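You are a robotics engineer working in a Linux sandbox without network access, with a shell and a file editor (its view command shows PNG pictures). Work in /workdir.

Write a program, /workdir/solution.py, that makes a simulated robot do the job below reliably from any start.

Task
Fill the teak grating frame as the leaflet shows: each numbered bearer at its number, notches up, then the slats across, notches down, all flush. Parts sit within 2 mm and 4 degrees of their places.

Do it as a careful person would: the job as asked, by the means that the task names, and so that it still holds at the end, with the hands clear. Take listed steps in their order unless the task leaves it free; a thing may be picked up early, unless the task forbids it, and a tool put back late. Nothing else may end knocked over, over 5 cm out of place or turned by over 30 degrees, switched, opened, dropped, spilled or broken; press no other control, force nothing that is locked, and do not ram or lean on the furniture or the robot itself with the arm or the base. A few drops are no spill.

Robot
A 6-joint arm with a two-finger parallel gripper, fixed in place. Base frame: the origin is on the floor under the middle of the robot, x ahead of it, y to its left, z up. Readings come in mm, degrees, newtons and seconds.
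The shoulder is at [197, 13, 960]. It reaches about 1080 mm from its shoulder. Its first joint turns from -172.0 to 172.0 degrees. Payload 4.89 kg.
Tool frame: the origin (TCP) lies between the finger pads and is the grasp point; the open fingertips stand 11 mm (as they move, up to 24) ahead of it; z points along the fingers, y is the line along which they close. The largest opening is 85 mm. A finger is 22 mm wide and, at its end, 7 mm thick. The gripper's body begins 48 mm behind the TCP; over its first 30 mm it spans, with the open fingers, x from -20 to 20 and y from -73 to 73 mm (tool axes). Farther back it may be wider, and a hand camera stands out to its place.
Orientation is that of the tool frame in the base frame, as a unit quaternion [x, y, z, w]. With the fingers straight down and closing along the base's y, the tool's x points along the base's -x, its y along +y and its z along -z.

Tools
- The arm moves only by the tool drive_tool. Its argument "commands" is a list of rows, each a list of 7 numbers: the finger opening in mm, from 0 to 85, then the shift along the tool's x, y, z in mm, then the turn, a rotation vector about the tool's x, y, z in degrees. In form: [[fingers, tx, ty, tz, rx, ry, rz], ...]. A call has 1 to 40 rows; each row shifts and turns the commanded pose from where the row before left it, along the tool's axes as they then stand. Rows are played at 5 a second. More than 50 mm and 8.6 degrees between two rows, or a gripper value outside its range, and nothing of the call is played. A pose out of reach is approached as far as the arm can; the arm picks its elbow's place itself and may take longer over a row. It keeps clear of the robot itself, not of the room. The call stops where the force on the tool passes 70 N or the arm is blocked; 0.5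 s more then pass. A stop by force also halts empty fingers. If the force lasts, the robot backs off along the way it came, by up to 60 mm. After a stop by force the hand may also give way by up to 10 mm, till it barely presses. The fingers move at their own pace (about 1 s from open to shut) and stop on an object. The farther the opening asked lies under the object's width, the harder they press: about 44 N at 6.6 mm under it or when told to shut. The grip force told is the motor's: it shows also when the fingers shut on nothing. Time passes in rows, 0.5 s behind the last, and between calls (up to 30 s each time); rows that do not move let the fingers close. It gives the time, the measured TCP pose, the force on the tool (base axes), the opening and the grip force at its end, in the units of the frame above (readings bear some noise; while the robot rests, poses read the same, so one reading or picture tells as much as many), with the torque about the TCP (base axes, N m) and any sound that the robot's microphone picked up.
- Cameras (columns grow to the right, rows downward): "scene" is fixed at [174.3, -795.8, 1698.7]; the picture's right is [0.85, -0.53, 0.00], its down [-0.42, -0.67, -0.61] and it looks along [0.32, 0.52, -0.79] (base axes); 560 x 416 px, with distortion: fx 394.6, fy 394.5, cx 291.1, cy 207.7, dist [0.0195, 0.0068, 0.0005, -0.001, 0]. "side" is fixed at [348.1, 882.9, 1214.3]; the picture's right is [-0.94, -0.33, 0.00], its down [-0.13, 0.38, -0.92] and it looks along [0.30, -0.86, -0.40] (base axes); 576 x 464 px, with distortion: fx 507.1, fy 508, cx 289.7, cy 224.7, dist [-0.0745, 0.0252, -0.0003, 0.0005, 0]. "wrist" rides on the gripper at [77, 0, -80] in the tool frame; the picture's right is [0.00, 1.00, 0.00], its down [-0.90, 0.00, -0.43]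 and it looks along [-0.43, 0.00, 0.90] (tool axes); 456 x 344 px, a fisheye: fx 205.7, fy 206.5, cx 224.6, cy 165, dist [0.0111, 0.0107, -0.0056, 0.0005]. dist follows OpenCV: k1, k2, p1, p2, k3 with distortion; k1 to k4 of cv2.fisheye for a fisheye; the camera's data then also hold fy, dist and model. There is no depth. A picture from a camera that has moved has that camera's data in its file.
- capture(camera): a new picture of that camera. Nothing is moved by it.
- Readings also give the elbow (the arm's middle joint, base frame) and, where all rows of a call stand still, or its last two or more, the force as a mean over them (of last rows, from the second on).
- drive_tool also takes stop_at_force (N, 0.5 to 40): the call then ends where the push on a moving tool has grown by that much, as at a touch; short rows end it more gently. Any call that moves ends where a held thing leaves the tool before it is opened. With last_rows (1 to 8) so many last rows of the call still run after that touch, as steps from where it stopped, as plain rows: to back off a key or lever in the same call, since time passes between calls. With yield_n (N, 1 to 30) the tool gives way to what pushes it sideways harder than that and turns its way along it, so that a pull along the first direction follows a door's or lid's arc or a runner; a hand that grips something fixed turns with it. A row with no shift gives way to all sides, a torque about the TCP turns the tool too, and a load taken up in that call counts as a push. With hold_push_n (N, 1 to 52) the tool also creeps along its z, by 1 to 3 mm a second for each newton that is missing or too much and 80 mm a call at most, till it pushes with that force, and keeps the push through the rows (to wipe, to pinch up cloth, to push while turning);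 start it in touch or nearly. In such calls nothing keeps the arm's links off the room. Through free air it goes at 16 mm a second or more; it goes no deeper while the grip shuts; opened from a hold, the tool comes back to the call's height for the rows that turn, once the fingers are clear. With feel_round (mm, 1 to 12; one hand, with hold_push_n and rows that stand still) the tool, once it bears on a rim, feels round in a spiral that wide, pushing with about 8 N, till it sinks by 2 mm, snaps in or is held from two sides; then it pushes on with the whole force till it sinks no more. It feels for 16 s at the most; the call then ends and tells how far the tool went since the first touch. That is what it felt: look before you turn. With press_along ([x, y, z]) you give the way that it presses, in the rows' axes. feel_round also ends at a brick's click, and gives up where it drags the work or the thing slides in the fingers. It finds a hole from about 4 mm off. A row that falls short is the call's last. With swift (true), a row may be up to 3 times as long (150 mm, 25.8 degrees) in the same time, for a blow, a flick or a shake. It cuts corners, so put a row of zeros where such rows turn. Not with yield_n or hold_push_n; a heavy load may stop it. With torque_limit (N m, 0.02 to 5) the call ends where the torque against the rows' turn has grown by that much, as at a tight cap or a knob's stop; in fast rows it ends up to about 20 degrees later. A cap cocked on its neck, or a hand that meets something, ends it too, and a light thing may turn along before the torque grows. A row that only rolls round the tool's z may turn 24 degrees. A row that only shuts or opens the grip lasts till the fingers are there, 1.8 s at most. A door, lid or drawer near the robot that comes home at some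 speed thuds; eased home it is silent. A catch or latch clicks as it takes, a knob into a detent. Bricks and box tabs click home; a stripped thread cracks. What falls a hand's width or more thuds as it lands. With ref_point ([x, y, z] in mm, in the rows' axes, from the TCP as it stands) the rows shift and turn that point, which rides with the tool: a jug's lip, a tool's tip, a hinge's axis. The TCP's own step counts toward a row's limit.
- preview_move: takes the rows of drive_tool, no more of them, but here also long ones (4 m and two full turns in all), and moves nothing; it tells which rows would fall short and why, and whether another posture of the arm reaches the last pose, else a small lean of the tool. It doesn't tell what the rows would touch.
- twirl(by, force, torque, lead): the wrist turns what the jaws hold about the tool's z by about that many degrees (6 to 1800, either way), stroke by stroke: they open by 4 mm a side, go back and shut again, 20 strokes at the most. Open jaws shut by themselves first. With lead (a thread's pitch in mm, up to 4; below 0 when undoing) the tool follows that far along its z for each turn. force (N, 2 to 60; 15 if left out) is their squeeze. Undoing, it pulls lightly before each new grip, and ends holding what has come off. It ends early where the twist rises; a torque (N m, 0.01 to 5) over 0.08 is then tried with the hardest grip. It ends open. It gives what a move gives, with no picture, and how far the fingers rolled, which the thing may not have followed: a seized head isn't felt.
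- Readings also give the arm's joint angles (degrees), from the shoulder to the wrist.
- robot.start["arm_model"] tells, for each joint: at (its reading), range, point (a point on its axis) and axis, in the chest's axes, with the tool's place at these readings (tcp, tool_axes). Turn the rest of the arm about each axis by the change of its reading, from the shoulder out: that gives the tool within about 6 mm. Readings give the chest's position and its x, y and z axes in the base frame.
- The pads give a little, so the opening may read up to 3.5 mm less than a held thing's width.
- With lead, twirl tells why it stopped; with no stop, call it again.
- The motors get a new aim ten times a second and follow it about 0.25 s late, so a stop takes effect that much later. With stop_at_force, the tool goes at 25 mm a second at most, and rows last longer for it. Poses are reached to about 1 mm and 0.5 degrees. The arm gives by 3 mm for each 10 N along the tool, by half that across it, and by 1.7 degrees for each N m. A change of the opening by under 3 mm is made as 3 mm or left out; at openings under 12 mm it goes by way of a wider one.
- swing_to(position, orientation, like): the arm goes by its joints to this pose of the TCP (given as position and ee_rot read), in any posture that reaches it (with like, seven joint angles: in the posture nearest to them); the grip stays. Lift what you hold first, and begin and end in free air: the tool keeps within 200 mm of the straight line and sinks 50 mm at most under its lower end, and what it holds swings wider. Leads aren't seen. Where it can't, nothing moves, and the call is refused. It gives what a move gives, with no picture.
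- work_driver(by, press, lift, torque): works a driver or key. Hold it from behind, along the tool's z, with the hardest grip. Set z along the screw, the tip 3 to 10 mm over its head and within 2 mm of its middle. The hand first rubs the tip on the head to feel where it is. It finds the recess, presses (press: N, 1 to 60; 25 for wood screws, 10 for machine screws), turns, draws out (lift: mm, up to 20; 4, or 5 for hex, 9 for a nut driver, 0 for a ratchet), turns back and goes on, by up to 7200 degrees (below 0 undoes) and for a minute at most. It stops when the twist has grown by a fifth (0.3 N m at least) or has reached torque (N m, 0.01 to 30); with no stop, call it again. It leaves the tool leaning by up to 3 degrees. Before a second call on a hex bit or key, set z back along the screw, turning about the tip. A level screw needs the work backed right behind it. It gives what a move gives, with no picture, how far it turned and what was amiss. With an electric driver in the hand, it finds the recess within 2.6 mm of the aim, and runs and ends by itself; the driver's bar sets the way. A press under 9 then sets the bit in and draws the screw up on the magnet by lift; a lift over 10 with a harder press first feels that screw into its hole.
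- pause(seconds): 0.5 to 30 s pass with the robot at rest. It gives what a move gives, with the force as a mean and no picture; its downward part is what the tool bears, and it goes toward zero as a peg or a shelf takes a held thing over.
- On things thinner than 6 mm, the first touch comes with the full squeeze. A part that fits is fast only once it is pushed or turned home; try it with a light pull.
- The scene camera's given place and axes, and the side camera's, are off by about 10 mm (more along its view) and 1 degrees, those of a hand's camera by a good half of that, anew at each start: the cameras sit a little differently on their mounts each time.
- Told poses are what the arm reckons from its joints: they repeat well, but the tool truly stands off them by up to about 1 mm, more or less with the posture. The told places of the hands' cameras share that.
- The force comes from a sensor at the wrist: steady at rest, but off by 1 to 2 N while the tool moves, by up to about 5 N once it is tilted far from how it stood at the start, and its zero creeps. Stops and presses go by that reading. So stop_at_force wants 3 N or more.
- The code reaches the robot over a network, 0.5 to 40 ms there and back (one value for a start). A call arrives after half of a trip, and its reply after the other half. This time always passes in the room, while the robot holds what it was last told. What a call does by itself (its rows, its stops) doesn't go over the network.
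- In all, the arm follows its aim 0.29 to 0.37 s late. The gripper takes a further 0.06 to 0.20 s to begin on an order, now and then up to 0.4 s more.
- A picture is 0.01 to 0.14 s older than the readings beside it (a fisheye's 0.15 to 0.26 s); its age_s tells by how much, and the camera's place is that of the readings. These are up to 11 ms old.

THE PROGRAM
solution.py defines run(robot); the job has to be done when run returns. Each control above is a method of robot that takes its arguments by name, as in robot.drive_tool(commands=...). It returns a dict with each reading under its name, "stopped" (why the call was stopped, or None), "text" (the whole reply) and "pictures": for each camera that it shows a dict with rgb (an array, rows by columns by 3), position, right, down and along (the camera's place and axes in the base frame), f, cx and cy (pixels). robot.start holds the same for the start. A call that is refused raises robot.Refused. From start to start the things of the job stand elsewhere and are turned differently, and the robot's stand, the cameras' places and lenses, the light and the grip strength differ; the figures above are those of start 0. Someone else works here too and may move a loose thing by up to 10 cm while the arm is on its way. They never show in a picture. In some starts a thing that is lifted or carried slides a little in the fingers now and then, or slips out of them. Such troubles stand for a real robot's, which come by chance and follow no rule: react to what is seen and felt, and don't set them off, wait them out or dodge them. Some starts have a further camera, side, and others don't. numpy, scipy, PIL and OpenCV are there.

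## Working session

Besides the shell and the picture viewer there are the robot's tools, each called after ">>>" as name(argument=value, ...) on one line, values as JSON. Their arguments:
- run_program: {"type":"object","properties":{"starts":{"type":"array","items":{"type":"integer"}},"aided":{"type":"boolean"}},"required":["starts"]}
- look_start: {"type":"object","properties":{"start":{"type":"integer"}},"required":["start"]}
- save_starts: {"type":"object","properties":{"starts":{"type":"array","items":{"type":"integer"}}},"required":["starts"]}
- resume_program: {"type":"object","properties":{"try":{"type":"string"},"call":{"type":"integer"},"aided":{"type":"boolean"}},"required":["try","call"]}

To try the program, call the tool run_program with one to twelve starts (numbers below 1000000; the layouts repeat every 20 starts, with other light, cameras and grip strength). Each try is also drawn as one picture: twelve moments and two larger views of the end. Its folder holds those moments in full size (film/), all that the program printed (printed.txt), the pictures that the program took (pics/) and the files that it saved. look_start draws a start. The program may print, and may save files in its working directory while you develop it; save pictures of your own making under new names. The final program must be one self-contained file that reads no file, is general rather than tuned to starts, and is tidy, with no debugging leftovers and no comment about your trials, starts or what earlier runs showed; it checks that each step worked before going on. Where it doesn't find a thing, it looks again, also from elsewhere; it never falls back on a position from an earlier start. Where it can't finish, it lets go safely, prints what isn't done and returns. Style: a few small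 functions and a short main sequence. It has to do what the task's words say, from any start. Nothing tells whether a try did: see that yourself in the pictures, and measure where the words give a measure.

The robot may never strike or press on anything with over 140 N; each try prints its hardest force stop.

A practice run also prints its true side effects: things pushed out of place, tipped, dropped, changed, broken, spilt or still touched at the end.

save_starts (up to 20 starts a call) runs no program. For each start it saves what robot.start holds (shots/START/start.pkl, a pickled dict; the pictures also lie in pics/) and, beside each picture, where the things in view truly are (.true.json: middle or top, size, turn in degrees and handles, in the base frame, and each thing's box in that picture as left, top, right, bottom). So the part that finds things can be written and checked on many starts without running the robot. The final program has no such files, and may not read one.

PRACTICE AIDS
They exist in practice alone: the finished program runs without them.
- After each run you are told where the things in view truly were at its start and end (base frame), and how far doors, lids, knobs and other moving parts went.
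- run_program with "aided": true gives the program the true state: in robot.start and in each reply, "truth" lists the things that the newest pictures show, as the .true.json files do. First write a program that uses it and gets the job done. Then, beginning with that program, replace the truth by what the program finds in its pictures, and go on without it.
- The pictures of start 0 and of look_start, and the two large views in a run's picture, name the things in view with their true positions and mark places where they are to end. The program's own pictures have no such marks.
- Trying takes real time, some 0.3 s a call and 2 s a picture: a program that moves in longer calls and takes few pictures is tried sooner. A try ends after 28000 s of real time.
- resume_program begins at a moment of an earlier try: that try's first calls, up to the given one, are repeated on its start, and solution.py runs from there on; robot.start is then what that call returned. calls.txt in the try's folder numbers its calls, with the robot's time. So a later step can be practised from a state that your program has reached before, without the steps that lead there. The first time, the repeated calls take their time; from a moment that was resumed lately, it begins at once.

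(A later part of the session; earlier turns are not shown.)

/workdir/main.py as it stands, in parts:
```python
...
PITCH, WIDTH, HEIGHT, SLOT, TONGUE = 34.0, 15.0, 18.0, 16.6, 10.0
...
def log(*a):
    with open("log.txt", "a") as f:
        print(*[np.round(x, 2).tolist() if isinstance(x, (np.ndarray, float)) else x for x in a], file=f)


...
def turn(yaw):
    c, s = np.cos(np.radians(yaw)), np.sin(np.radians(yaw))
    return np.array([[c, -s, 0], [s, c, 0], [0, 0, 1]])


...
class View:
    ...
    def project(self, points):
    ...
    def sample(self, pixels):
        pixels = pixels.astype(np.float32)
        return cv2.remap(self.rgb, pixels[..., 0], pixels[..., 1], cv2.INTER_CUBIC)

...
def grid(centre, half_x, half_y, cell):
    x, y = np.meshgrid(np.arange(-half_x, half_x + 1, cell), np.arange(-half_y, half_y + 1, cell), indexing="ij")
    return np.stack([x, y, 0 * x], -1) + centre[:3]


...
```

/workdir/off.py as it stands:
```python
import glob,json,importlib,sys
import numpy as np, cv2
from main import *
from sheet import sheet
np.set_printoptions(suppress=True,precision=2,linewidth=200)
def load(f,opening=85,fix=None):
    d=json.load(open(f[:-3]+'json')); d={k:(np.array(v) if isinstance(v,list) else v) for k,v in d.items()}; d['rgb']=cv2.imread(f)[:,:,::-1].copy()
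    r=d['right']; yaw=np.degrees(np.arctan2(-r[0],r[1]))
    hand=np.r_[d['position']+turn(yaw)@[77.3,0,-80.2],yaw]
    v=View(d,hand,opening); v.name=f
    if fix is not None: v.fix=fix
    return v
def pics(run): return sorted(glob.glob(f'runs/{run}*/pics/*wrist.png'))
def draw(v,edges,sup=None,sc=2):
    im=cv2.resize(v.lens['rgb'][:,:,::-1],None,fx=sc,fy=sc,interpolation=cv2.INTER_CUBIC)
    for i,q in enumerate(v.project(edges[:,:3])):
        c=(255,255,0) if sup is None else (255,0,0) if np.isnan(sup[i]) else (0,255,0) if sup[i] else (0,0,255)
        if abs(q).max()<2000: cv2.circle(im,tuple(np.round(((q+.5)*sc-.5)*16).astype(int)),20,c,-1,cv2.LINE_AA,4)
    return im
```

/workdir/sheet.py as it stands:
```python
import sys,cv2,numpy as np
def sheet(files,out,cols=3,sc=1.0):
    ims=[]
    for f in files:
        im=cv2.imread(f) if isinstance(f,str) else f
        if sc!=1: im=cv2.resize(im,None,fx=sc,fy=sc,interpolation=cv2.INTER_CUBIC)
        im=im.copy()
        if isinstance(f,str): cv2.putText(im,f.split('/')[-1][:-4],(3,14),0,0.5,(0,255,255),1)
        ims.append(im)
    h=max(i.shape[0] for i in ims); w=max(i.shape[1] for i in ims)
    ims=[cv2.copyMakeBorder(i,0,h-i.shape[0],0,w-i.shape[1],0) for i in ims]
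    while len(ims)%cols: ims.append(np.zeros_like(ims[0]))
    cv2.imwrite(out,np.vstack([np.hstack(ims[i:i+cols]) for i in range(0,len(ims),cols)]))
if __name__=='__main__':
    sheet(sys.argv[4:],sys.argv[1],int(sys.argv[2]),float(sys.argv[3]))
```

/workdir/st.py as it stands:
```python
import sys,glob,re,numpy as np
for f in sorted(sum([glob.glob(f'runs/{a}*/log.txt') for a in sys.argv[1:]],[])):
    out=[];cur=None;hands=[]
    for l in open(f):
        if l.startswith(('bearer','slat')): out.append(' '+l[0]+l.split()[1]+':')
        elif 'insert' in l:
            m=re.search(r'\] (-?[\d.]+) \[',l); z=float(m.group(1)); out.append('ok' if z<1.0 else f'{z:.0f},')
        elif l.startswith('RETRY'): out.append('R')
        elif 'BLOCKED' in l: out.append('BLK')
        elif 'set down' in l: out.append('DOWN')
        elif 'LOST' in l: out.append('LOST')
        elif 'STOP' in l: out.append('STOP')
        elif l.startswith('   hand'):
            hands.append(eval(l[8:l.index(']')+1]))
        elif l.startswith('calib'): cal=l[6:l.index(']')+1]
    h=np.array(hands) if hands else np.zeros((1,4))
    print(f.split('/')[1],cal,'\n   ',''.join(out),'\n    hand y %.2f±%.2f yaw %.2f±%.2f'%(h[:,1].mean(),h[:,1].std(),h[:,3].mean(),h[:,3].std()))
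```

```bash
cd /workdir; cp main.py main_v3.py; python3 st.py 015 | grep -v "hand y\|^015" ; for s in 14 10 12 13 15 16 17 18; do awk -v s=$s '/   hand/{split($0,a,/\] \[/); split(a[2],b,","); split(a[2],c,/\] /); split(c[2],d," "); if (b[1]>1.5||b[1]<-1.5||d[1]<0.6) print s,$0}' runs/015_start$s/log.txt; done; awk '/slat 3/{f=1} f' runs/015_start12/log.txt | grep -v "view\|shows\|loose" | cut -c1-170 | head -32
```

```text
     b1:8,ok b2:R8,1,ok b3:9,4,2,ok b4:10,6,6,3,2,10,6,6,3,1,10,5,2,ok b5:5,ok b6:ok s1:ok s2:ok s3:ok s4:10,ok s5:ok s6:ok s7:2,ok 
     b1:7,ok b2:1,ok b3:3,ok b4:ok b5:8,ok b6:8,ok s1:2,ok s2:ok s3:STOPLOSTRok s4:RRRR 
     b1:3,ok b2:ok b3:ok b4:7,ok b5:ok b6:ok s1:3,ok s2:ok s3:ok s4:ok s5:ok s6:ok s7:ok 
     b1:3,2,ok b2:ok b3:ok b4:2,ok b5:ok b6:8,ok s1:1,ok s2:ok s3:ok s4:ok s5:ok s6:DOWNRok s7:ok 
     b1:3,2,ok b2:3,2,ok b3:DOWNR3,ok b4:8,ok b5:3,1,ok b6:3,3,1,ok s1:4,ok s2:1,ok s3:ok s4:ok s5:ok s6:ok s7:2,ok 
     b1:1,ok b2:ok b3:Rok b4:9,4,ok b5:4,1,ok b6:7,ok s1:3,ok s2:ok s3:2,ok s4:ok s5:STOPLOSTR2,ok s6:ok s7:ok 
     b1:5,3,ok b2:3,2,ok b3:3,ok b4:6,2,2,2,2,10,6,6,6,6,5,4,2,1,1,DOWNR7,ok b5:ok b6:3,ok s1:2,ok s2:ok s3:ok s4:2,ok s5:ok s6:ok s7:ok 
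     b1:ok b2:7,ok b3:ok b4:7,ok b5:ok b6:6,ok s1:2,ok s2:ok s3:ok s4:2,ok s5:ok s6:1,ok s7:ok 
14    hand [75.6, -0.21, -18.2, 0.02] [-2.74, -0.21, 0.0, 0.02] 0.78 1.0 14.8
10    hand [16.15, 0.55, -8.8, -0.12] [-1.4, -0.03, -0.0, -0.03] 0.49 0.21 14.8
15    hand [139.06, 0.49, -9.2, 0.15] [1.94, 0.49, -0.0, 0.15] 0.83 0.53 14.8
17    hand [14.45, 0.53, -9.1, -0.07] [-2.05, 0.02, -0.0, 0.0] 0.57 0.43 14.8
17    hand [15.03, 0.5, -9.1, -0.14] [0.58, -0.03, -0.0, -0.06] 0.56 0.36 14.8
slat 3 379.9
   inspect [599.51, -373.99, 758.4, -1.48] 242.26 1 [599.67, -373.32, 758.4, -1.43, 242.0]
   plan [27.0, 0.0, -18.5, 0.0] 8.51
   measure [599.52, -373.13, 758.4, -1.31, 241.8] 1.0 1.0
   settle 0 [0.17, -0.09, -0.5, -0.18]
   grip 15.2 [26.92, 0.0, -18.2, 0.0]
   hand [27.3, 0.43, -18.2, 0.03] [0.38, 0.43, 0.0, 0.03] 0.97 0.83 15.2
   STOP stopped in row 4: the held thing left the tool; the commanded pose is now the measured one [595.6, -278.6, 824.1, -1.15]
   LOST 0.0 [595.6, -278.3, 824.1, -1.15]
RETRY
   inspect [608.85, -408.94, 758.4, -0.9] 240.35 1 [608.61, -408.76, 758.4, -1.09, 241.71] [627.74, -353.13, 758.4, -1.64, 237.05]
   plan [27.0, 0.0, -18.5, 0.0] 15.32
   measure [608.42, -408.22, 758.4, -0.91, 241.8] 0.99 1.0
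   settle 1 [0.38, -0.01, -0.4, 0.11]
   grip 14.8 [26.42, 0.0, -18.9, -0.0]
   hand [26.73, 0.38, -18.9, -0.11] [0.31, 0.38, 0.0, -0.11] 0.95 0.75 14.8
   hand [26.81, 0.19, -18.9, -0.1] [0.08, -0.19, 0.0, 0.02] 0.91 0.83 14.8
   settle 0 [0.05, 0.06, 0.5, -0.11]
   insert 0 [0.35, 0.06, 5.9, -0.11] 0.1 [0.6, -0.5, -0.8] [0.0, 0.08, 0.01]
   press -0.1 [-1.4, -0.4, 5.1]
slat 4 426.9
   inspect [627.74, -353.13, 758.4, -1.64] 237.05 1 [628.85, -352.5, 758.4, -2.0, 238.38]
   plan [27.0, 0.0, -18.5, 0.0] 71.82
   measure [629.87, -352.14, 758.4, -1.8, 241.8] 0.54 0.33
RETRY
   inspect [628.85, -352.5, 758.4, -2.0] 241.8 1 [628.81, -352.7, 758.4, -2.06, 238.56]
   plan [27.0, 0.0, -18.5, 0.0] 71.63
   measure [629.67, -352.37, 758.4, -1.75, 241.8] 0.57 0.25
RETRY
   inspect [628.81, -352.7, 758.4, -2.06] 241.8 1 [627.47, -352.88, 758.4, -2.34, 238.02]
   plan [27.0, 0.0, -18.5, 0.0] 71.54
   measure [627.11, -352.1, 758.4, -1.79, 241.8] 0.56 0.5
```

```bash
cd /workdir && for s in 10 17; do grep calib runs/015_start$s/log.txt | tail -1 | cut -c1-100; awk '/bearer 4/{f=1} /bearer 5/{f=0} f' runs/015_start$s/log.txt | grep "view\|hand\|insert\|grip\|press" | cut -c1-110; done
```

```text
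calib [652.3, 0.3, 767.0, -0.09, -0.45, 0.38, -0.03, -0.84, 2.12, -1.21] [1.0, 0.96, 0.98, 1.0, 0.99
view 38 [638.0, 369.5, 927.5, -1.95] 85.2
view 39 [631.5, 369.5, 791.7, -1.83] 23.1
   grip 14.8 [17.06, 0.0, -8.8, -0.0]
view 40 [631.0, 369.8, 813.2, -1.49] 14.8
   hand [17.55, 0.58, -8.8, -0.09] [0.49, 0.58, -0.0, -0.09] 0.72 0.61 14.8
view 41 [669.2, -16.9, 813.6, 89.92] 14.8
   hand [16.15, 0.55, -8.8, -0.12] [-1.4, -0.03, -0.0, -0.03] 0.49 0.21 14.8
   insert 0 [-0.35, 0.07, 11.0, 0.05] 10.3 [-0.2, 0.2, 0.5] [-0.01, 0.02, -0.01]
   insert 1.2 [-0.35, 0.67, 6.4, 0.13] 5.7 [-1.0, -0.4, 2.9] [0.07, 0.09, 0.0]
   insert 1.6 [-0.45, -0.53, 6.3, 0.13] 5.6 [-1.0, -2.6, 0.9] [-0.13, 0.05, -0.01]
   insert 2.0 [-0.25, -0.53, 3.3, 0.29] 2.6 [-1.7, -2.1, 3.1] [-0.17, 0.07, -0.01]
   insert 2.5 [-0.25, -0.13, 2.3, -0.03] 1.6 [0.6, -0.1, 0.8] [-0.19, 0.04, 0.07]
view 42 [669.5, -16.1, 812.1, 90.0] 14.8
   hand [15.09, 0.65, -8.8, -0.01] [-1.06, 0.1, -0.0, 0.11] 0.67 0.63 14.8
   insert 0 [-0.32, 0.01, 10.6, -0.08] 9.9 [-0.2, -0.3, 0.4] [0.05, 0.02, -0.01]
   insert 1.2 [-0.32, 0.31, 6.2, 0.24] 5.5 [-0.6, 1.0, 2.4] [-0.01, 0.07, 0.0]
   insert 1.6 [-0.22, 1.01, 6.3, 0.4] 5.6 [-3.7, 0.7, 3.3] [0.09, 0.09, 0.0]
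   insert 2.0 [-0.42, -0.99, 3.7, 0.41] 3.0 [-2.7, -4.2, 3.0] [-0.28, 0.06, 0.0]
   insert 2.5 [-0.32, -0.79, 1.9, 0.08] 1.2 [-1.2, -2.7, 3.0] [-0.17, 0.09, 0.09]
view 43 [669.6, -14.2, 812.3, 90.0] 14.8
   hand [15.18, 0.57, -8.8, -0.11] [0.09, -0.08, -0.0, -0.1] 0.68 0.59 14.8
   insert 0 [-0.17, -0.09, 10.3, -0.1] 9.6 [-0.2, -0.3, 0.4] [0.02, 0.03, 0.01]
   insert 1.2 [-0.37, -0.19, 5.6, 0.15] 4.9 [-1.2, -0.1, 2.1] [0.12, 0.02, 0.02]
   insert 1.6 [-0.17, -0.59, 3.2, 0.15] 2.5 [-1.3, -2.3, 2.9] [-0.26, 0.07, 0.01]
   insert 2.0 [-0.27, -0.49, 1.5, -0.01] 0.8 [-1.3, -2.7, 2.5] [-0.16, 0.1, 0.1]
   press 0.0 [-0.9, 0.5, 5.0]
calib [651.62, -49.64, 766.9, -0.04, 0.45, 0.52, -0.38, 2.08, 2.73, 5.24] [1.0, 0.99, 0.99, 1.0, 1.0
view 29 [637.9, 323.1, 926.9, -4.13] 85.2
view 30 [628.8, 322.9, 791.6, -3.55] 23.2
   grip 14.8 [16.51, -0.0, -9.1, 0.0]
view 31 [629.5, 323.3, 813.4, -3.56] 14.8
   hand [16.59, 0.54, -9.1, -0.03] [0.08, 0.54, -0.0, -0.03] 0.72 0.57 14.8
view 32 [668.9, -66.6, 812.8, 89.84] 14.8
   hand [16.5, 0.5, -9.1, -0.08] [-0.09, -0.03, -0.0, -0.04] 0.6 0.32 14.8
   insert 0 [-0.13, 0.35, 6.6, 0.12] 5.9 [0.0, 0.0, 1.7] [0.1, -0.01, 0.02]
   insert 1.2 [-0.53, -0.25, 3.2, 0.12] 2.5 [1.0, 0.1, 2.1] [-0.14, -0.01, -0.03]
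   insert 1.6 [-0.13, -0.15, 2.7, -0.04] 2.0 [-0.1, 0.4, 3.8] [-0.22, 0.0, 0.12]
   insert 2.0 [-0.53, -0.05, 2.3, -0.04] 1.6 [0.0, 0.4, 3.2] [-0.06, 0.05, 0.0]
   insert 2.5 [-0.13, -0.05, 2.2, -0.04] 1.5 [-1.0, 0.1, 3.8] [0.0, 0.01, 0.11]
view 33 [668.9, -65.9, 812.9, 90.0] 14.8
   hand [14.45, 0.53, -9.1, -0.07] [-2.05, 0.02, -0.0, 0.0] 0.57 0.43 14.8
   insert 0 [0.05, 0.4, 11.0, -0.04] 10.3 [0.1, 0.4, 1.0] [0.02, 0.05, 0.05]
   insert 1.2 [-0.45, 0.8, 6.8, -0.04] 6.1 [0.0, 1.1, 1.2] [0.05, -0.01, -0.01]
   insert 1.6 [0.05, 1.0, 6.3, -0.04] 5.6 [-1.1, 0.5, 2.9] [-0.21, 0.0, 0.12]
   insert 2.0 [0.35, 0.8, 6.5, 0.13] 5.8 [-1.8, 1.8, 3.1] [-0.05, 0.02, 0.11]
   insert 2.5 [0.15, 0.4, 6.4, -0.04] 5.7 [-1.1, 0.1, 1.0] [-0.06, -0.03, 0.12]
view 34 [669.0, -63.1, 812.7, 89.92] 14.8
   hand [15.03, 0.5, -9.1, -0.14] [0.58, -0.03, -0.0, -0.06] 0.56 0.36 14.8
   insert 0 [-0.24, -0.62, 6.1, 0.06] 5.4 [-0.3, 0.8, 1.0] [-0.11, -0.03, 0.03]
   insert 1.2 [0.16, -1.22, 5.1, 0.06] 4.4 [-0.5, -2.7, 2.3] [-0.32, 0.01, 0.01]
   insert 1.6 [0.16, -0.82, 2.6, 0.22] 1.9 [0.2, -2.8, 2.8] [-0.33, 0.07, -0.04]
   insert 2.0 [-0.24, -0.82, 1.9, 0.22] 1.2 [-0.8, 0.3, 3.4] [-0.05, 0.01, -0.05]
   insert 2.5 [-0.14, -0.82, 1.8, 0.06] 1.1 [-0.1, 0.5, 0.5] [-0.21, 0.01, 0.05]
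view 35 [642.0, 188.1, 928.2, -0.23] 85.2
view 36 [634.6, 188.2, 792.2, 0.34] 22.8
   grip 14.8 [16.82, 0.0, -9.2, -0.0]
view 37 [635.0, 188.8, 813.5, 0.23] 14.8
   hand [18.09, 0.51, -9.2, -0.03] [1.27, 0.51, -0.0, -0.03] 0.77 0.71 14.8
view 38 [669.0, -67.7, 813.7, 90.08] 14.8
   hand [17.46, 0.51, -9.2, -0.0] [-0.63, 0.01, 0.0, 0.02] 0.76 0.75 14.8
   insert 0 [0.38, -0.28, 7.7, 0.03] 7.0 [-0.3, 0.3, 0.2] [-0.03, -0.02, 0.0]
   insert 1.2 [0.08, 0.12, -0.1, 0.19] -0.8 [-0.8, 0.5, 3.1] [-0.18, 0.0, 0.01]
   press -0.2 [-1.2, 0.9, 5.3]
```

```bash
cd /workdir && cat >> off.py <<'E'
def replay(run):
    """views by number, with the log lines that follow each"""
    P=sorted(glob.glob(f'runs/{run}/pics/*wrist.png'),key=lambda p:int(p.split('/')[-1].split('_')[0]))
    L=open(f'runs/{run}/log.txt').read().split('\n')
    c=[l for l in L if l.startswith('calib')][-1]; n=np.array(eval(c[6:c.index(']')+1]))
    V={};part=None;v=None
    for l in L:
        if l.startswith(('bearer','slat')): part=l
        if l.startswith('view'):
            k=int(l.split()[1]); v=load(P[k],float(l.split()[-1]),n[4:]); v.hand=np.array(eval(l[l.index('['):l.index(']')+1])); v.lines=[]; v.part=part; V[k]=v
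        elif v is not None: v.lines.append(l)
    return n,V
def inhand(v):
    import copy
    w=copy.copy(v); R=Rotation.from_matrix(turn(v.hand[3])); w.place=R.inv().apply(v.place-v.hand[:3]); w.axes=R.inv()*v.axes; w.hand=np.zeros(4); return w
def arr(l,k=0):
    import re
    return np.array(eval(re.findall(r'\[[^\]]*\]',l)[k]))
E
cat > t.py <<'E'
from off import *
ims=[]
for run,ks,x in (('015_start10',(40,41,42),17.3),('015_start17',(31,32,37,38),16.8),('015_start13',(21,22),17)):
    n,V=replay(run)
    for k in ks:
        v=inhand(V[k])
        pts=grid(np.array([-55,0,-9.]),65,12,.2)
        im=np.clip(v.sample(v.project(pts))*1.8,0,255).astype(np.uint8)[:,:,::-1].copy()
        prof=v.sample(v.project(pts))[:,35:90].mean((1,2))
        pan=np.zeros((len(im),90,3),np.uint8)
        for e in PITCH*np.arange(-4,1):
            for s in (-1,1):
                r=int((x+e+s*SLOT/2+120)/.2); cv2.line(pan,(0,r),(90,r),(0,0,255) if s>0 else (255,100,0))
        cv2.polylines(pan,[np.c_[prof*.8,np.arange(len(im))].astype(np.int32)],False,(255,255,255))
        ims.append(np.hstack([im,pan]))
sheet(ims,'v/a.png',9)
E
python3 t.py
```

```text
(no output)
```

View /workdir/v/a.png

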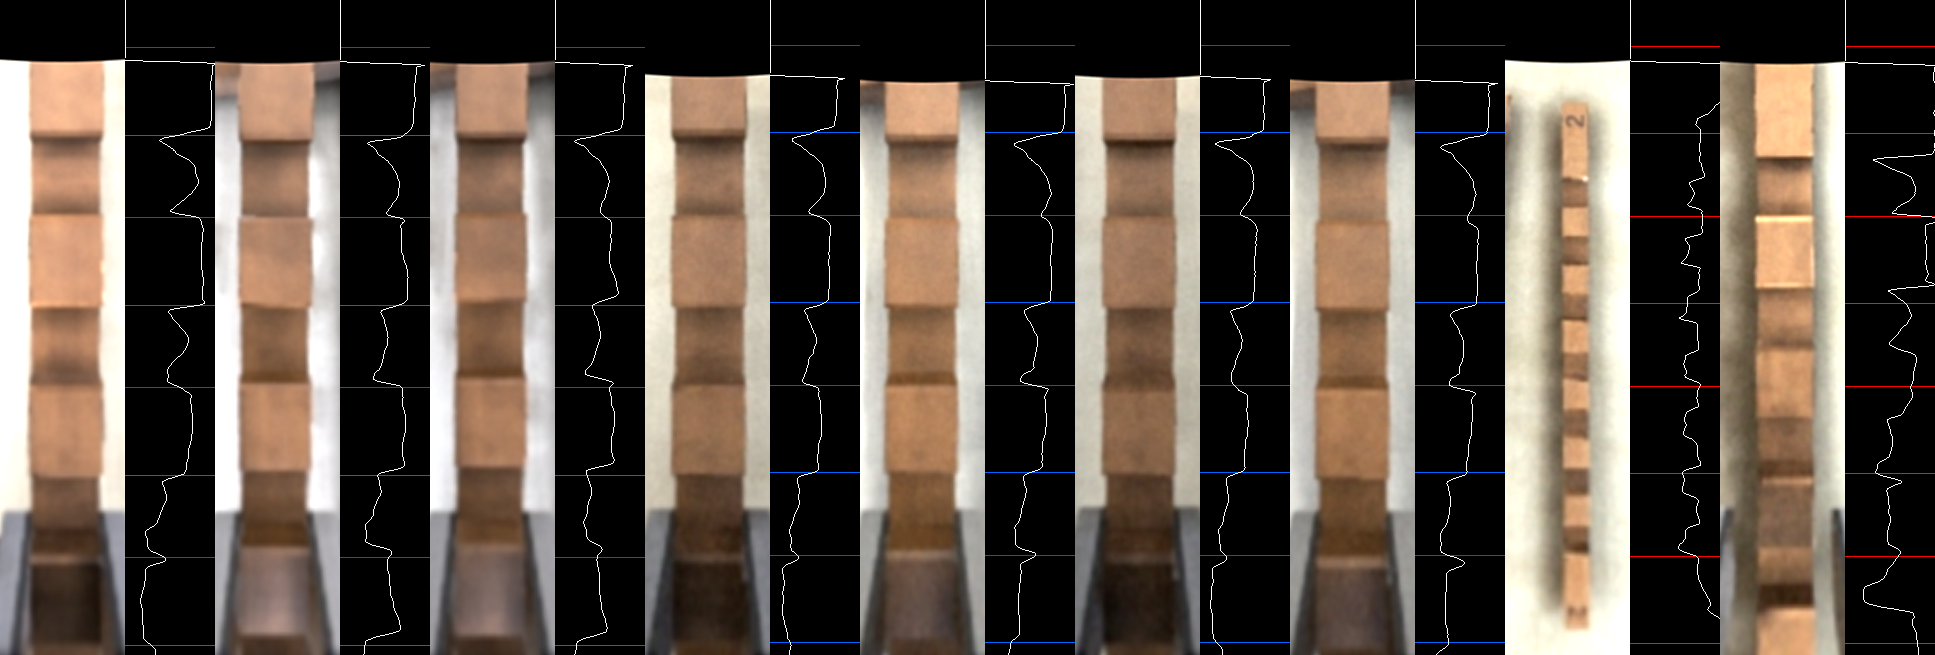

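```bash
cd /workdir; ls; wc main.py; cat main.py | sed -n 1,420p
```

```text
geo.pkl
geo.py
lib.py
main.py
main_v1.py
main_v2.py
main_v3.py
mk.py
off.py
pics
runs
sheet.py
shots
solution.py
st.py
start0
t.py
t1.py
t2.py
t3.py
tr.py
v
  680  3908 31724 main.py
"""Fill the teak grating frame: bearers 1 to 6, then the seven slats from left to right.

Lengths are in mm, angles in degrees. A pose is [x, y, z, yaw]. The hand always points
straight down; its own frame has the TCP as origin, z up and the camera on the -x side.
"""
from dataclasses import dataclass

import cv2
import numpy as np
from scipy.spatial.transform import Rotation

# The kit. The frame's x runs from its long rail to its short one, and its z = 0 is its top.
PITCH, WIDTH, HEIGHT, SLOT, TONGUE = 34.0, 15.0, 18.0, 16.6, 10.0
INNER_X, INNER_Y, TAPER, RAIL = 111.6, 138.8, 0.15, 28.1
FRAME_HEIGHT, BOARD_X, BOARD_Y = 27.0, 170.0, 205.0
SLAT_LENGTH = 241.8
BEARER_LENGTHS = 319.5 - 2 * TAPER * PITCH * np.arange(6)

TIP = 24.0          # the nearly shut fingertips stand this far under the TCP
NARROW = 23.0       # opening that fits round one bar and between its neighbours
ARM, WRIST = 805.0, (100.0, 127.0, 242.0)   # usable stretch from shoulder to wrist; the TCP out, aside and down from it
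WORK_HEIGHT = 765   # first guess at the frame's top; measured before anything is touched
FLIP = Rotation.from_euler("y", 180, degrees=True)


class Trouble(Exception):
    """The job cannot go on."""


def log(*a):
    with open("log.txt", "a") as f:
        print(*[np.round(x, 2).tolist() if isinstance(x, (np.ndarray, float)) else x for x in a], file=f)


# ---------------------------------------------------------------- poses

def turn(yaw):
    c, s = np.cos(np.radians(yaw)), np.sin(np.radians(yaw))
    return np.array([[c, -s, 0], [s, c, 0], [0, 0, 1]])


def compose(pose, local):
    """The pose `local`, given in the axes of `pose`, in the axes that `pose` is given in."""
    return np.r_[pose[:3] + turn(pose[3]) @ local[:3], pose[3] + local[3]]


def inverse(pose):
    return np.r_[-turn(-pose[3]) @ pose[:3], -pose[3]]


def wrap(angle, period=360):
    return (angle + period / 2) % period - period / 2


# ---------------------------------------------------------------- the arm

class Arm:
    def __init__(self, robot):
        self.robot, self.reading, self.opening = robot, robot.start, 85.0
        self.base = np.add(robot.start["chest position"], robot.start["arm_model"]["point"][0])

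    @property
    def axes(self):
        return Rotation.from_quat(self.reading["ee_rot"]) * FLIP

    @property
    def pose(self):
        ahead = self.axes.apply([1, 0, 0])
        return np.r_[self.reading["position"], np.degrees(np.arctan2(ahead[1], ahead[0]))]

    def within_reach(self, pose):
        """The pose, drawn in toward the arm's base as far as the upright hand needs."""
        offset = pose[:3] - self.base
        limit = np.hypot(np.sqrt(ARM ** 2 - (offset[2] + WRIST[2]) ** 2) + WRIST[0], WRIST[1])
        return pose - np.r_[offset[:2] * max(0, 1 - limit / np.hypot(*offset[:2])), 0, 0]

    def reaches(self, pose):
        return np.allclose(self.within_reach(pose), pose)

    def drive(self, rows, **guard):
        """Play the rows and come to rest; False where the arm was stopped."""
        rows = [[self.opening, *map(float, row)] for row in [*rows, np.zeros(6)]]
        for first in range(0, len(rows), 40):
            self.reading = self.robot.drive_tool(commands=rows[first:first + 40], **guard)
            if self.reading["stopped"]:
                if "as was asked" not in self.reading["stopped"]: log("   STOP", self.reading["stopped"], self.pose)
                if not guard and "left the tool" not in self.reading["stopped"]:
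                    raise Trouble("the arm met something")
                return False
        return True

    def move(self, *poses, step=40.0):
        """Go in straight lines through the poses."""
        place, axes, rows = self.pose[:3], self.axes * FLIP, []
        for pose in map(self.within_reach, poses):
            shift = pose[:3] - place
            spin = (axes.inv() * Rotation.from_matrix(turn(pose[3])) * FLIP).as_rotvec(degrees=True)
            count = int(max(np.linalg.norm(shift) / step, np.linalg.norm(spin) / 8)) + 1
            for _ in range(count):
                rows.append(np.r_[axes.inv().apply(shift), spin] / count)
                axes = axes * Rotation.from_rotvec(spin / count, degrees=True)
            place = pose[:3]
        return self.drive(rows)

    def settle(self, pose, tolerance=0.45):
        """Reach a pose closely. Joints stick over tiny steps, so each try takes a run-up."""
        for k in range(4):
            self.move(pose + [2, 2, 3, 1], pose)
            error = self.pose - pose
            if np.hypot(*error[:2]) < tolerance and abs(wrap(error[3])) < tolerance / 3:
                break
        log("   settle", k, error)

    def rise(self, z):
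        return self.move(np.r_[self.pose[:2], z, self.pose[3]], step=20)

    def lower(self, z, force=4.0, step=2.0):
        """Go straight down to z; False where something was met on the way."""
        count = int(abs(z - self.pose[2]) / step) + 1
        return self.drive([[0, 0, (self.pose[2] - z) / count, 0, 0, 0]] * count, stop_at_force=force)

    def wiggle(self, size):
        """Shift and turn to and fro about the present pose while pressing down lightly."""
        phase = np.linspace(0, 2 * np.pi, 25)[:, None]
        path = size * np.sin(phase * [2, 1, 0, 0, 0, 3]) * [1, 0.7, 0, 0, 0, 0.5]
        return self.drive(np.diff(path, axis=0), hold_push_n=3)

    def fingers(self, opening):
        self.opening = opening
        self.drive([np.zeros(6)])

    def touch(self, lowest):
        """Press down lightly with the fingertips; the height of what they meet, or None."""
        if self.lower(lowest + TIP):
            return None
        self.drive([[0, 0, 1, 0, 0, 0]] * 2)
        return self.pose[2] - TIP


# ---------------------------------------------------------------- pictures

class View:
    """A wrist picture. `fix` (turn and shift in the camera's axes) corrects the told mounting."""

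    def __init__(self, picture, hand, opening):
        self.lens, self.hand, self.opening = picture, hand, opening
        self.place = np.array(picture["position"], float)
        self.axes = Rotation.from_matrix(np.array([picture[k] for k in ("right", "down", "along")]).T)
        self.rgb = cv2.GaussianBlur(picture["rgb"].astype(np.float32), (0, 0), 0.6)
        self.fix = np.zeros(6)

    def centre(self):
        return self.place + self.axes.apply(self.fix[3:])

    def project(self, points):
        axes = self.axes * Rotation.from_rotvec(self.fix[:3], degrees=True)
        ray = (points - self.centre()) @ axes.as_matrix()
        radius = np.hypot(ray[..., 0], ray[..., 1]) + 1e-9
        angle = np.arctan2(radius, ray[..., 2])
        scale = angle * np.polyval([*self.lens["dist"][::-1], 1], angle ** 2) / radius
        return (ray[..., :2] * scale[..., None] * [self.lens["f"], self.lens["fy"]]
                + [self.lens["cx"], self.lens["cy"]])

    def sees(self, points):
        """Which points lie inside the picture and are not behind the hand."""
        pixel = self.project(points)
        rows, columns = self.rgb.shape[:2]
        inside = ((np.hypot(pixel[..., 0] - self.lens["cx"], pixel[..., 1] - self.lens["cy"]) < 0.48 * columns)
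                  & (pixel[..., 1] > 3) & (pixel[..., 1] < rows - 4))
        eye = (self.centre() - self.hand[:3]) @ turn(self.hand[3])
        ray = (points - self.centre()) @ turn(self.hand[3])
        slope = ray[..., 1:] / np.maximum(ray[..., :1], 1e-6)
        before = eye[2] + slope[..., 1] * (-14 - eye[0]) < -TIP - 2
        between = ((abs(eye[1] + slope[..., 0] * (12 - eye[0])) < self.opening / 2 - 1.5)
                   & (eye[2] + slope[..., 1] * (20 - eye[0]) < 42))
        return inside & (before | between)

    def sample(self, pixels):
        pixels = pixels.astype(np.float32)
        return cv2.remap(self.rgb, pixels[..., 0], pixels[..., 1], cv2.INTER_CUBIC)

    def teak(self, points):
        """How teak-coloured a grid of points looks, from 0 to 1; NaN where it is not seen."""
        def redness(rgb):
            return np.log((np.maximum(rgb[..., 0], 0) + 8) / (np.maximum(rgb[..., 1], 0) + 8))
        upper = self.rgb[:len(self.rgb) * 2 // 3]
        pale = np.percentile(redness(upper)[upper[..., 1] > np.median(upper[..., 1])], 30)
        rgb = self.sample(self.project(points))
        value = np.clip((redness(rgb) - pale - 0.08) / 0.22, 0, 1)
        return np.where(self.sees(points) & (rgb.max(axis=-1) > 40), value, np.nan)


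def grid(centre, half_x, half_y, cell):
    x, y = np.meshgrid(np.arange(-half_x, half_x + 1, cell), np.arange(-half_y, half_y + 1, cell), indexing="ij")
    return np.stack([x, y, 0 * x], -1) + centre[:3]


def edge(start, end, normal, count):
    """Sample points (x, y, z and the outward normal) along an upper edge of an upright face."""
    along = np.linspace(start, end, count + 2)[1:-1]
    return np.hstack([along, np.tile([*normal, 0] / np.hypot(*normal), (count, 1))])


def mirrored(edges, *axes):
    edges = np.vstack(edges)
    for axis in axes:
        edges = np.vstack([edges, edges * np.where(np.arange(6) % 3 == axis, -1, 1)])
    return edges


def frame_edges():
    half, back = SLOT / 2, INNER_X + TONGUE
    rails = [edge((INNER_X + RAIL, 0, 0), (INNER_X + RAIL, 75, 0), (1, 0), 8)]
    for y in PITCH * np.arange(3.0):
        rails += [edge((INNER_X, y + half, 0), (INNER_X, y + PITCH - half, 0), (-1, 0), 3)]
    sides = [edge((-135, INNER_Y + RAIL + 135 * TAPER, 0), (135, INNER_Y + RAIL - 135 * TAPER, 0), (TAPER, 1), 25)]
    for y in PITCH * np.arange(-3.0, 4):
        sides += [mirrored([edge((back, y - half, 0), (back, y + half, 0), (-1, 0), 2),
                            edge((INNER_X, y + half, 0), (back, y + half, 0), (0, -1), 2)], 0)]
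        ends = [(x, INNER_Y - TAPER * x, 0) for x in (y - PITCH / 2 + half, y + PITCH / 2 - half)]
        sides += [edge(*ends, (-TAPER, -1), 3)]
    for x in PITCH * np.arange(-2.5, 3):
        for side in (-1, 1):
            wall, mouth = x + side * half, INNER_Y - TAPER * (x + side * half)
            sides += [edge((wall, mouth, 0), (wall, mouth + TONGUE, 0), (-side, 0), 2)]
    return np.vstack([mirrored(rails, 0, 1), mirrored(sides, 1)])


def bar_edges(length, notched):
    """The edges round a bar's top, whose middle is the origin."""
    end, side = length / 2, WIDTH / 2
    edges = [edge((end, 0, 0), (end, side, 0), (1, 0), 3)]
    if not notched:
        return mirrored(edges + [edge((0, side, 0), (end, side, 0), (0, 1), 20)], 0, 1)
    starts = PITCH * np.arange(4) + SLOT / 2
    for start, stop in zip(starts, [*starts[1:] - SLOT, end]):
        edges += [edge((start, side, 0), (stop, side, 0), (0, 1), int((stop - start) / 4)),
                  edge((start, 0, 0), (start, side, 0), (-1, 0), 1)]
        if stop < end:
            edges += [edge((stop, 0, 0), (stop, side, 0), (1, 0), 1)]
    return mirrored(edges, 0, 1)


def placed(edges, pose):
    axes = turn(pose[3]).T
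    return np.hstack([edges[:, :3] @ axes + pose[:3], edges[:, 3:] @ axes])


class Match:
    """Where a view shows the given edges, each sought within `reach` pixels across itself."""

    def __init__(self, view, edges, reach):
        points, normals = edges[:, :3], edges[:, 3:]
        pixel = view.project(points)
        along = view.project(points + np.cross([0, 0, 0.5], normals)) - pixel
        along /= np.linalg.norm(along, axis=1, keepdims=True)
        across = along[:, ::-1] * [-1, 1]
        scale = ((view.project(points + normals) - pixel) * across).sum(1)
        across *= np.sign(scale)[:, None]
        steps = np.arange(-reach - 1, reach + 1.1, 0.25)
        line = pixel[:, None] + steps[:, None] * across[:, None]
        profile = sum(view.sample(line + k * along[:, None]) for k in (-1, 0, 1)) / 3
        contrast, steps = np.linalg.norm(profile[:, 4:] - profile[:, :-4], axis=2), steps[2:-2]
        left, middle, right = contrast[:, :-2], contrast[:, 1:-1], contrast[:, 2:]
        peaks = middle * (middle >= left) * (middle > right)
        best = np.arange(len(edges)), np.argmax(peaks * np.exp(-0.5 * (steps[1:-1] / reach) ** 2), axis=1)
        bend = np.minimum(left[best] - 2 * middle[best] + right[best], -1e-6)
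        offset = steps[1:-1][best[1]] + 0.125 * (left[best] - right[best]) / bend
        # An upright face that shows as a thin strip blurs into its own upper edge.
        face = ((view.project(points - [0, 0, HEIGHT / 2]) - pixel) * across).sum(1)
        self.visible = view.sees(points) & (abs(scale) > 0.3) & ((face < 0.2) | (face > 3))
        self.found = self.visible & (peaks[best] > 5)
        self.view, self.across, self.pixel = view, across, pixel + offset[:, None] * across

    def errors(self, edges):
        return ((self.view.project(edges[:, :3]) - self.pixel) * self.across).sum(1)


def fit(views, model, start, spread, reaches):
    """Adjust the numbers `start`, each known to about `spread`, till model(numbers) lies on the
    pictures' edges. Gives the numbers and, by view and edge, 1 (seen there), 0 (not) or NaN (hidden)."""
    numbers = start = np.array(start, float)
    stiffness = np.ones(len(start)) / np.square(spread)

    def errors(values):
        edges = model(values)
        return np.concatenate([m.errors(edges)[m.found] for m in matches])

    for reach in reaches:
        edges = model(numbers)
        matches = [Match(view, edges, reach) for view in views]
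        now = errors(numbers)
        slopes = np.array([(errors(numbers + step) - now) / 0.01 for step in 0.01 * np.eye(len(start))])
        change = np.zeros(len(start))
        for width in np.geomspace(reach, reach / 5, 8):
            weighted = slopes / (1 + ((now + change @ slopes) / width) ** 2)
            change = np.linalg.solve(weighted @ slopes.T + np.diag(stiffness),
                                     stiffness * (start - numbers) - weighted @ now)
        numbers = numbers + change
    edges = model(numbers)
    return numbers, np.array([np.where(m.visible, m.found & (abs(m.errors(edges)) < 1), np.nan) for m in matches])


def share(support):
    seen = support[~np.isnan(support)]
    return seen.mean() if len(seen) else 0.0


# ---------------------------------------------------------------- the frame

def frame_zone(points, margin):
    """Which points, in the frame's axes, lie within the frame's opening grown by the margin."""
    x, y = points[..., 0], points[..., 1]
    return (abs(x) < INNER_X + margin) & (abs(y) < INNER_Y - TAPER * x + margin)


def spot_frame(view, heights):
    """The frame's rough pose in one view, or None."""
    best, pose, cell = 0.45, None, 4
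    patch = grid(np.zeros(3), 240, 240, cell)
    for z in heights:
        points = grid(np.r_[view.centre()[:2], z] + [100, 0, 0], 600, 600, cell)
        teak = np.nan_to_num(view.teak(points) - 0.5).astype(np.float32)
        for yaw in range(-180, 180, 3):
            local = patch @ turn(yaw)
            rails = frame_zone(local, RAIL) & ~frame_zone(local, 0)
            around = frame_zone(local, RAIL + 12) & ~rails & ~frame_zone(local, -40)
            pattern = (rails / rails.sum() - around / around.sum()).astype(np.float32)
            _, score, _, (column, row) = cv2.minMaxLoc(cv2.matchTemplate(teak, pattern, cv2.TM_CCORR))
            if score > best:
                best, pose = score, np.r_[points[row + len(patch) // 2, column + len(patch) // 2], yaw]
    log("spot", best, pose)
    return pose


def box_distance(points, pose, half_x, half_y):
    """How far points lie outside a rectangle, as seen from above."""
    local = abs((points - pose[:3]) @ turn(pose[3]))
    return np.maximum(local[..., 0] - half_x, local[..., 1] - half_y)


@dataclass(eq=False)
class Bar:
    pose: np.ndarray    # the middle of its top
    length: float

    @property
    def notched(self):
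        return self.length > SLAT_LENGTH + 12

    def distance(self, points):
        return box_distance(points, self.pose, self.length / 2, WIDTH / 2)

    def shows_in(self, view):
        """Whether there is teak all along the bar, as far as the view shows it."""
        points = grid(np.zeros(3), self.length / 2 - 5, 5, 2) @ turn(self.pose[3]).T + self.pose[:3]
        pale = (view.teak(points) < 0.2).mean(axis=1) > 0.8
        log("   shows", pale.sum())
        return pale.sum() < 3


def strips(points, cell):
    """Split a patch of teak into straight strips of a bar's width: (middle, yaw, length)."""
    while len(points) * cell ** 2 > 0.5 * SLAT_LENGTH * WIDTH:
        best = 0, 0, 0
        pattern = np.r_[[-1] * 6, [1] * 15, [-1] * 6]
        for yaw in np.arange(-90, 90, 1.0):
            across = points @ turn(yaw)[:2, 1]
            low = across.min() - 30
            score = np.convolve(np.bincount((across - low + 0.5).astype(int), minlength=len(pattern)), pattern, "same")
            best = max(best, (score.max(), yaw, low + score.argmax()))
        score, yaw, middle = best
        if score * cell ** 2 < 0.3 * SLAT_LENGTH * WIDTH:
            return
        along, across = (points @ turn(yaw)[:2, :2] - [0, middle]).T
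        ordered = np.sort(along[abs(across) < 5])
        run = max(np.split(ordered, np.flatnonzero(np.diff(ordered) > 8) + 1), key=len)
        yield turn(yaw)[:2, :2] @ [(run[0] + run[-1]) / 2, middle], yaw, run[-1] - run[0] + cell
        points = points[(abs(across) > WIDTH / 2 + 2) | (along < run[0]) | (along > run[-1])]


class Job:
    def __init__(self, robot):
        self.robot, self.arm = robot, Arm(robot)
        self.fix, self.mounts = np.zeros(6), []
        self.frame, self.loose = None, []

    def look(self):
        arm = self.arm
        arm.drive([np.zeros(6)])
        view = View(self.robot.capture(camera="wrist")["pictures"]["wrist"], arm.pose, arm.reading["width"])
        view.fix = self.fix
        log("view", len(self.mounts) + 1, arm.pose, arm.reading["width"])
        self.mounts.append((arm.axes.inv().apply(view.place - arm.pose[:3]), (arm.axes.inv() * view.axes).as_quat()))
        return view

    def look_at_hand(self):
        """A view whose coordinates are those of the hand."""
        view = self.look()
        places, axes = zip(*self.mounts)
        view.place, view.axes, view.hand = np.mean(places, axis=0), Rotation.from_quat(axes).mean(), np.zeros(4)
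        return view

    def over_frame(self, x, y, z, yaw=0):
        return compose(self.frame, np.array([x, y, z, yaw], float))

    def find_frame(self):
        arm, high = self.arm, WORK_HEIGHT + 320
        arm.rise(max(high, arm.pose[2]))
        for x, y in (650, 0), (750, 0), (650, 300), (650, -300), (500, 0):
            arm.move(np.array([x, y, high, 0]))
            self.frame = spot_frame(self.look(), WORK_HEIGHT + np.array([-30, 0, 30]))
            if self.frame is not None:
                arm.move(self.over_frame(30, 0, 240))
                view = self.look()
                edges = frame_edges()
                fits = [fit([view], lambda pose: placed(edges, pose), self.frame + [x, 0, z, 0], 30, (9, 6, 4, 3, 2))
                        for x in (0, 8, -8, 16, -16) for z in range(-36, 37, 12)]
                self.frame, support = max(fits, key=lambda result: share(result[1]))
                log("frame", self.frame, share(support))
```

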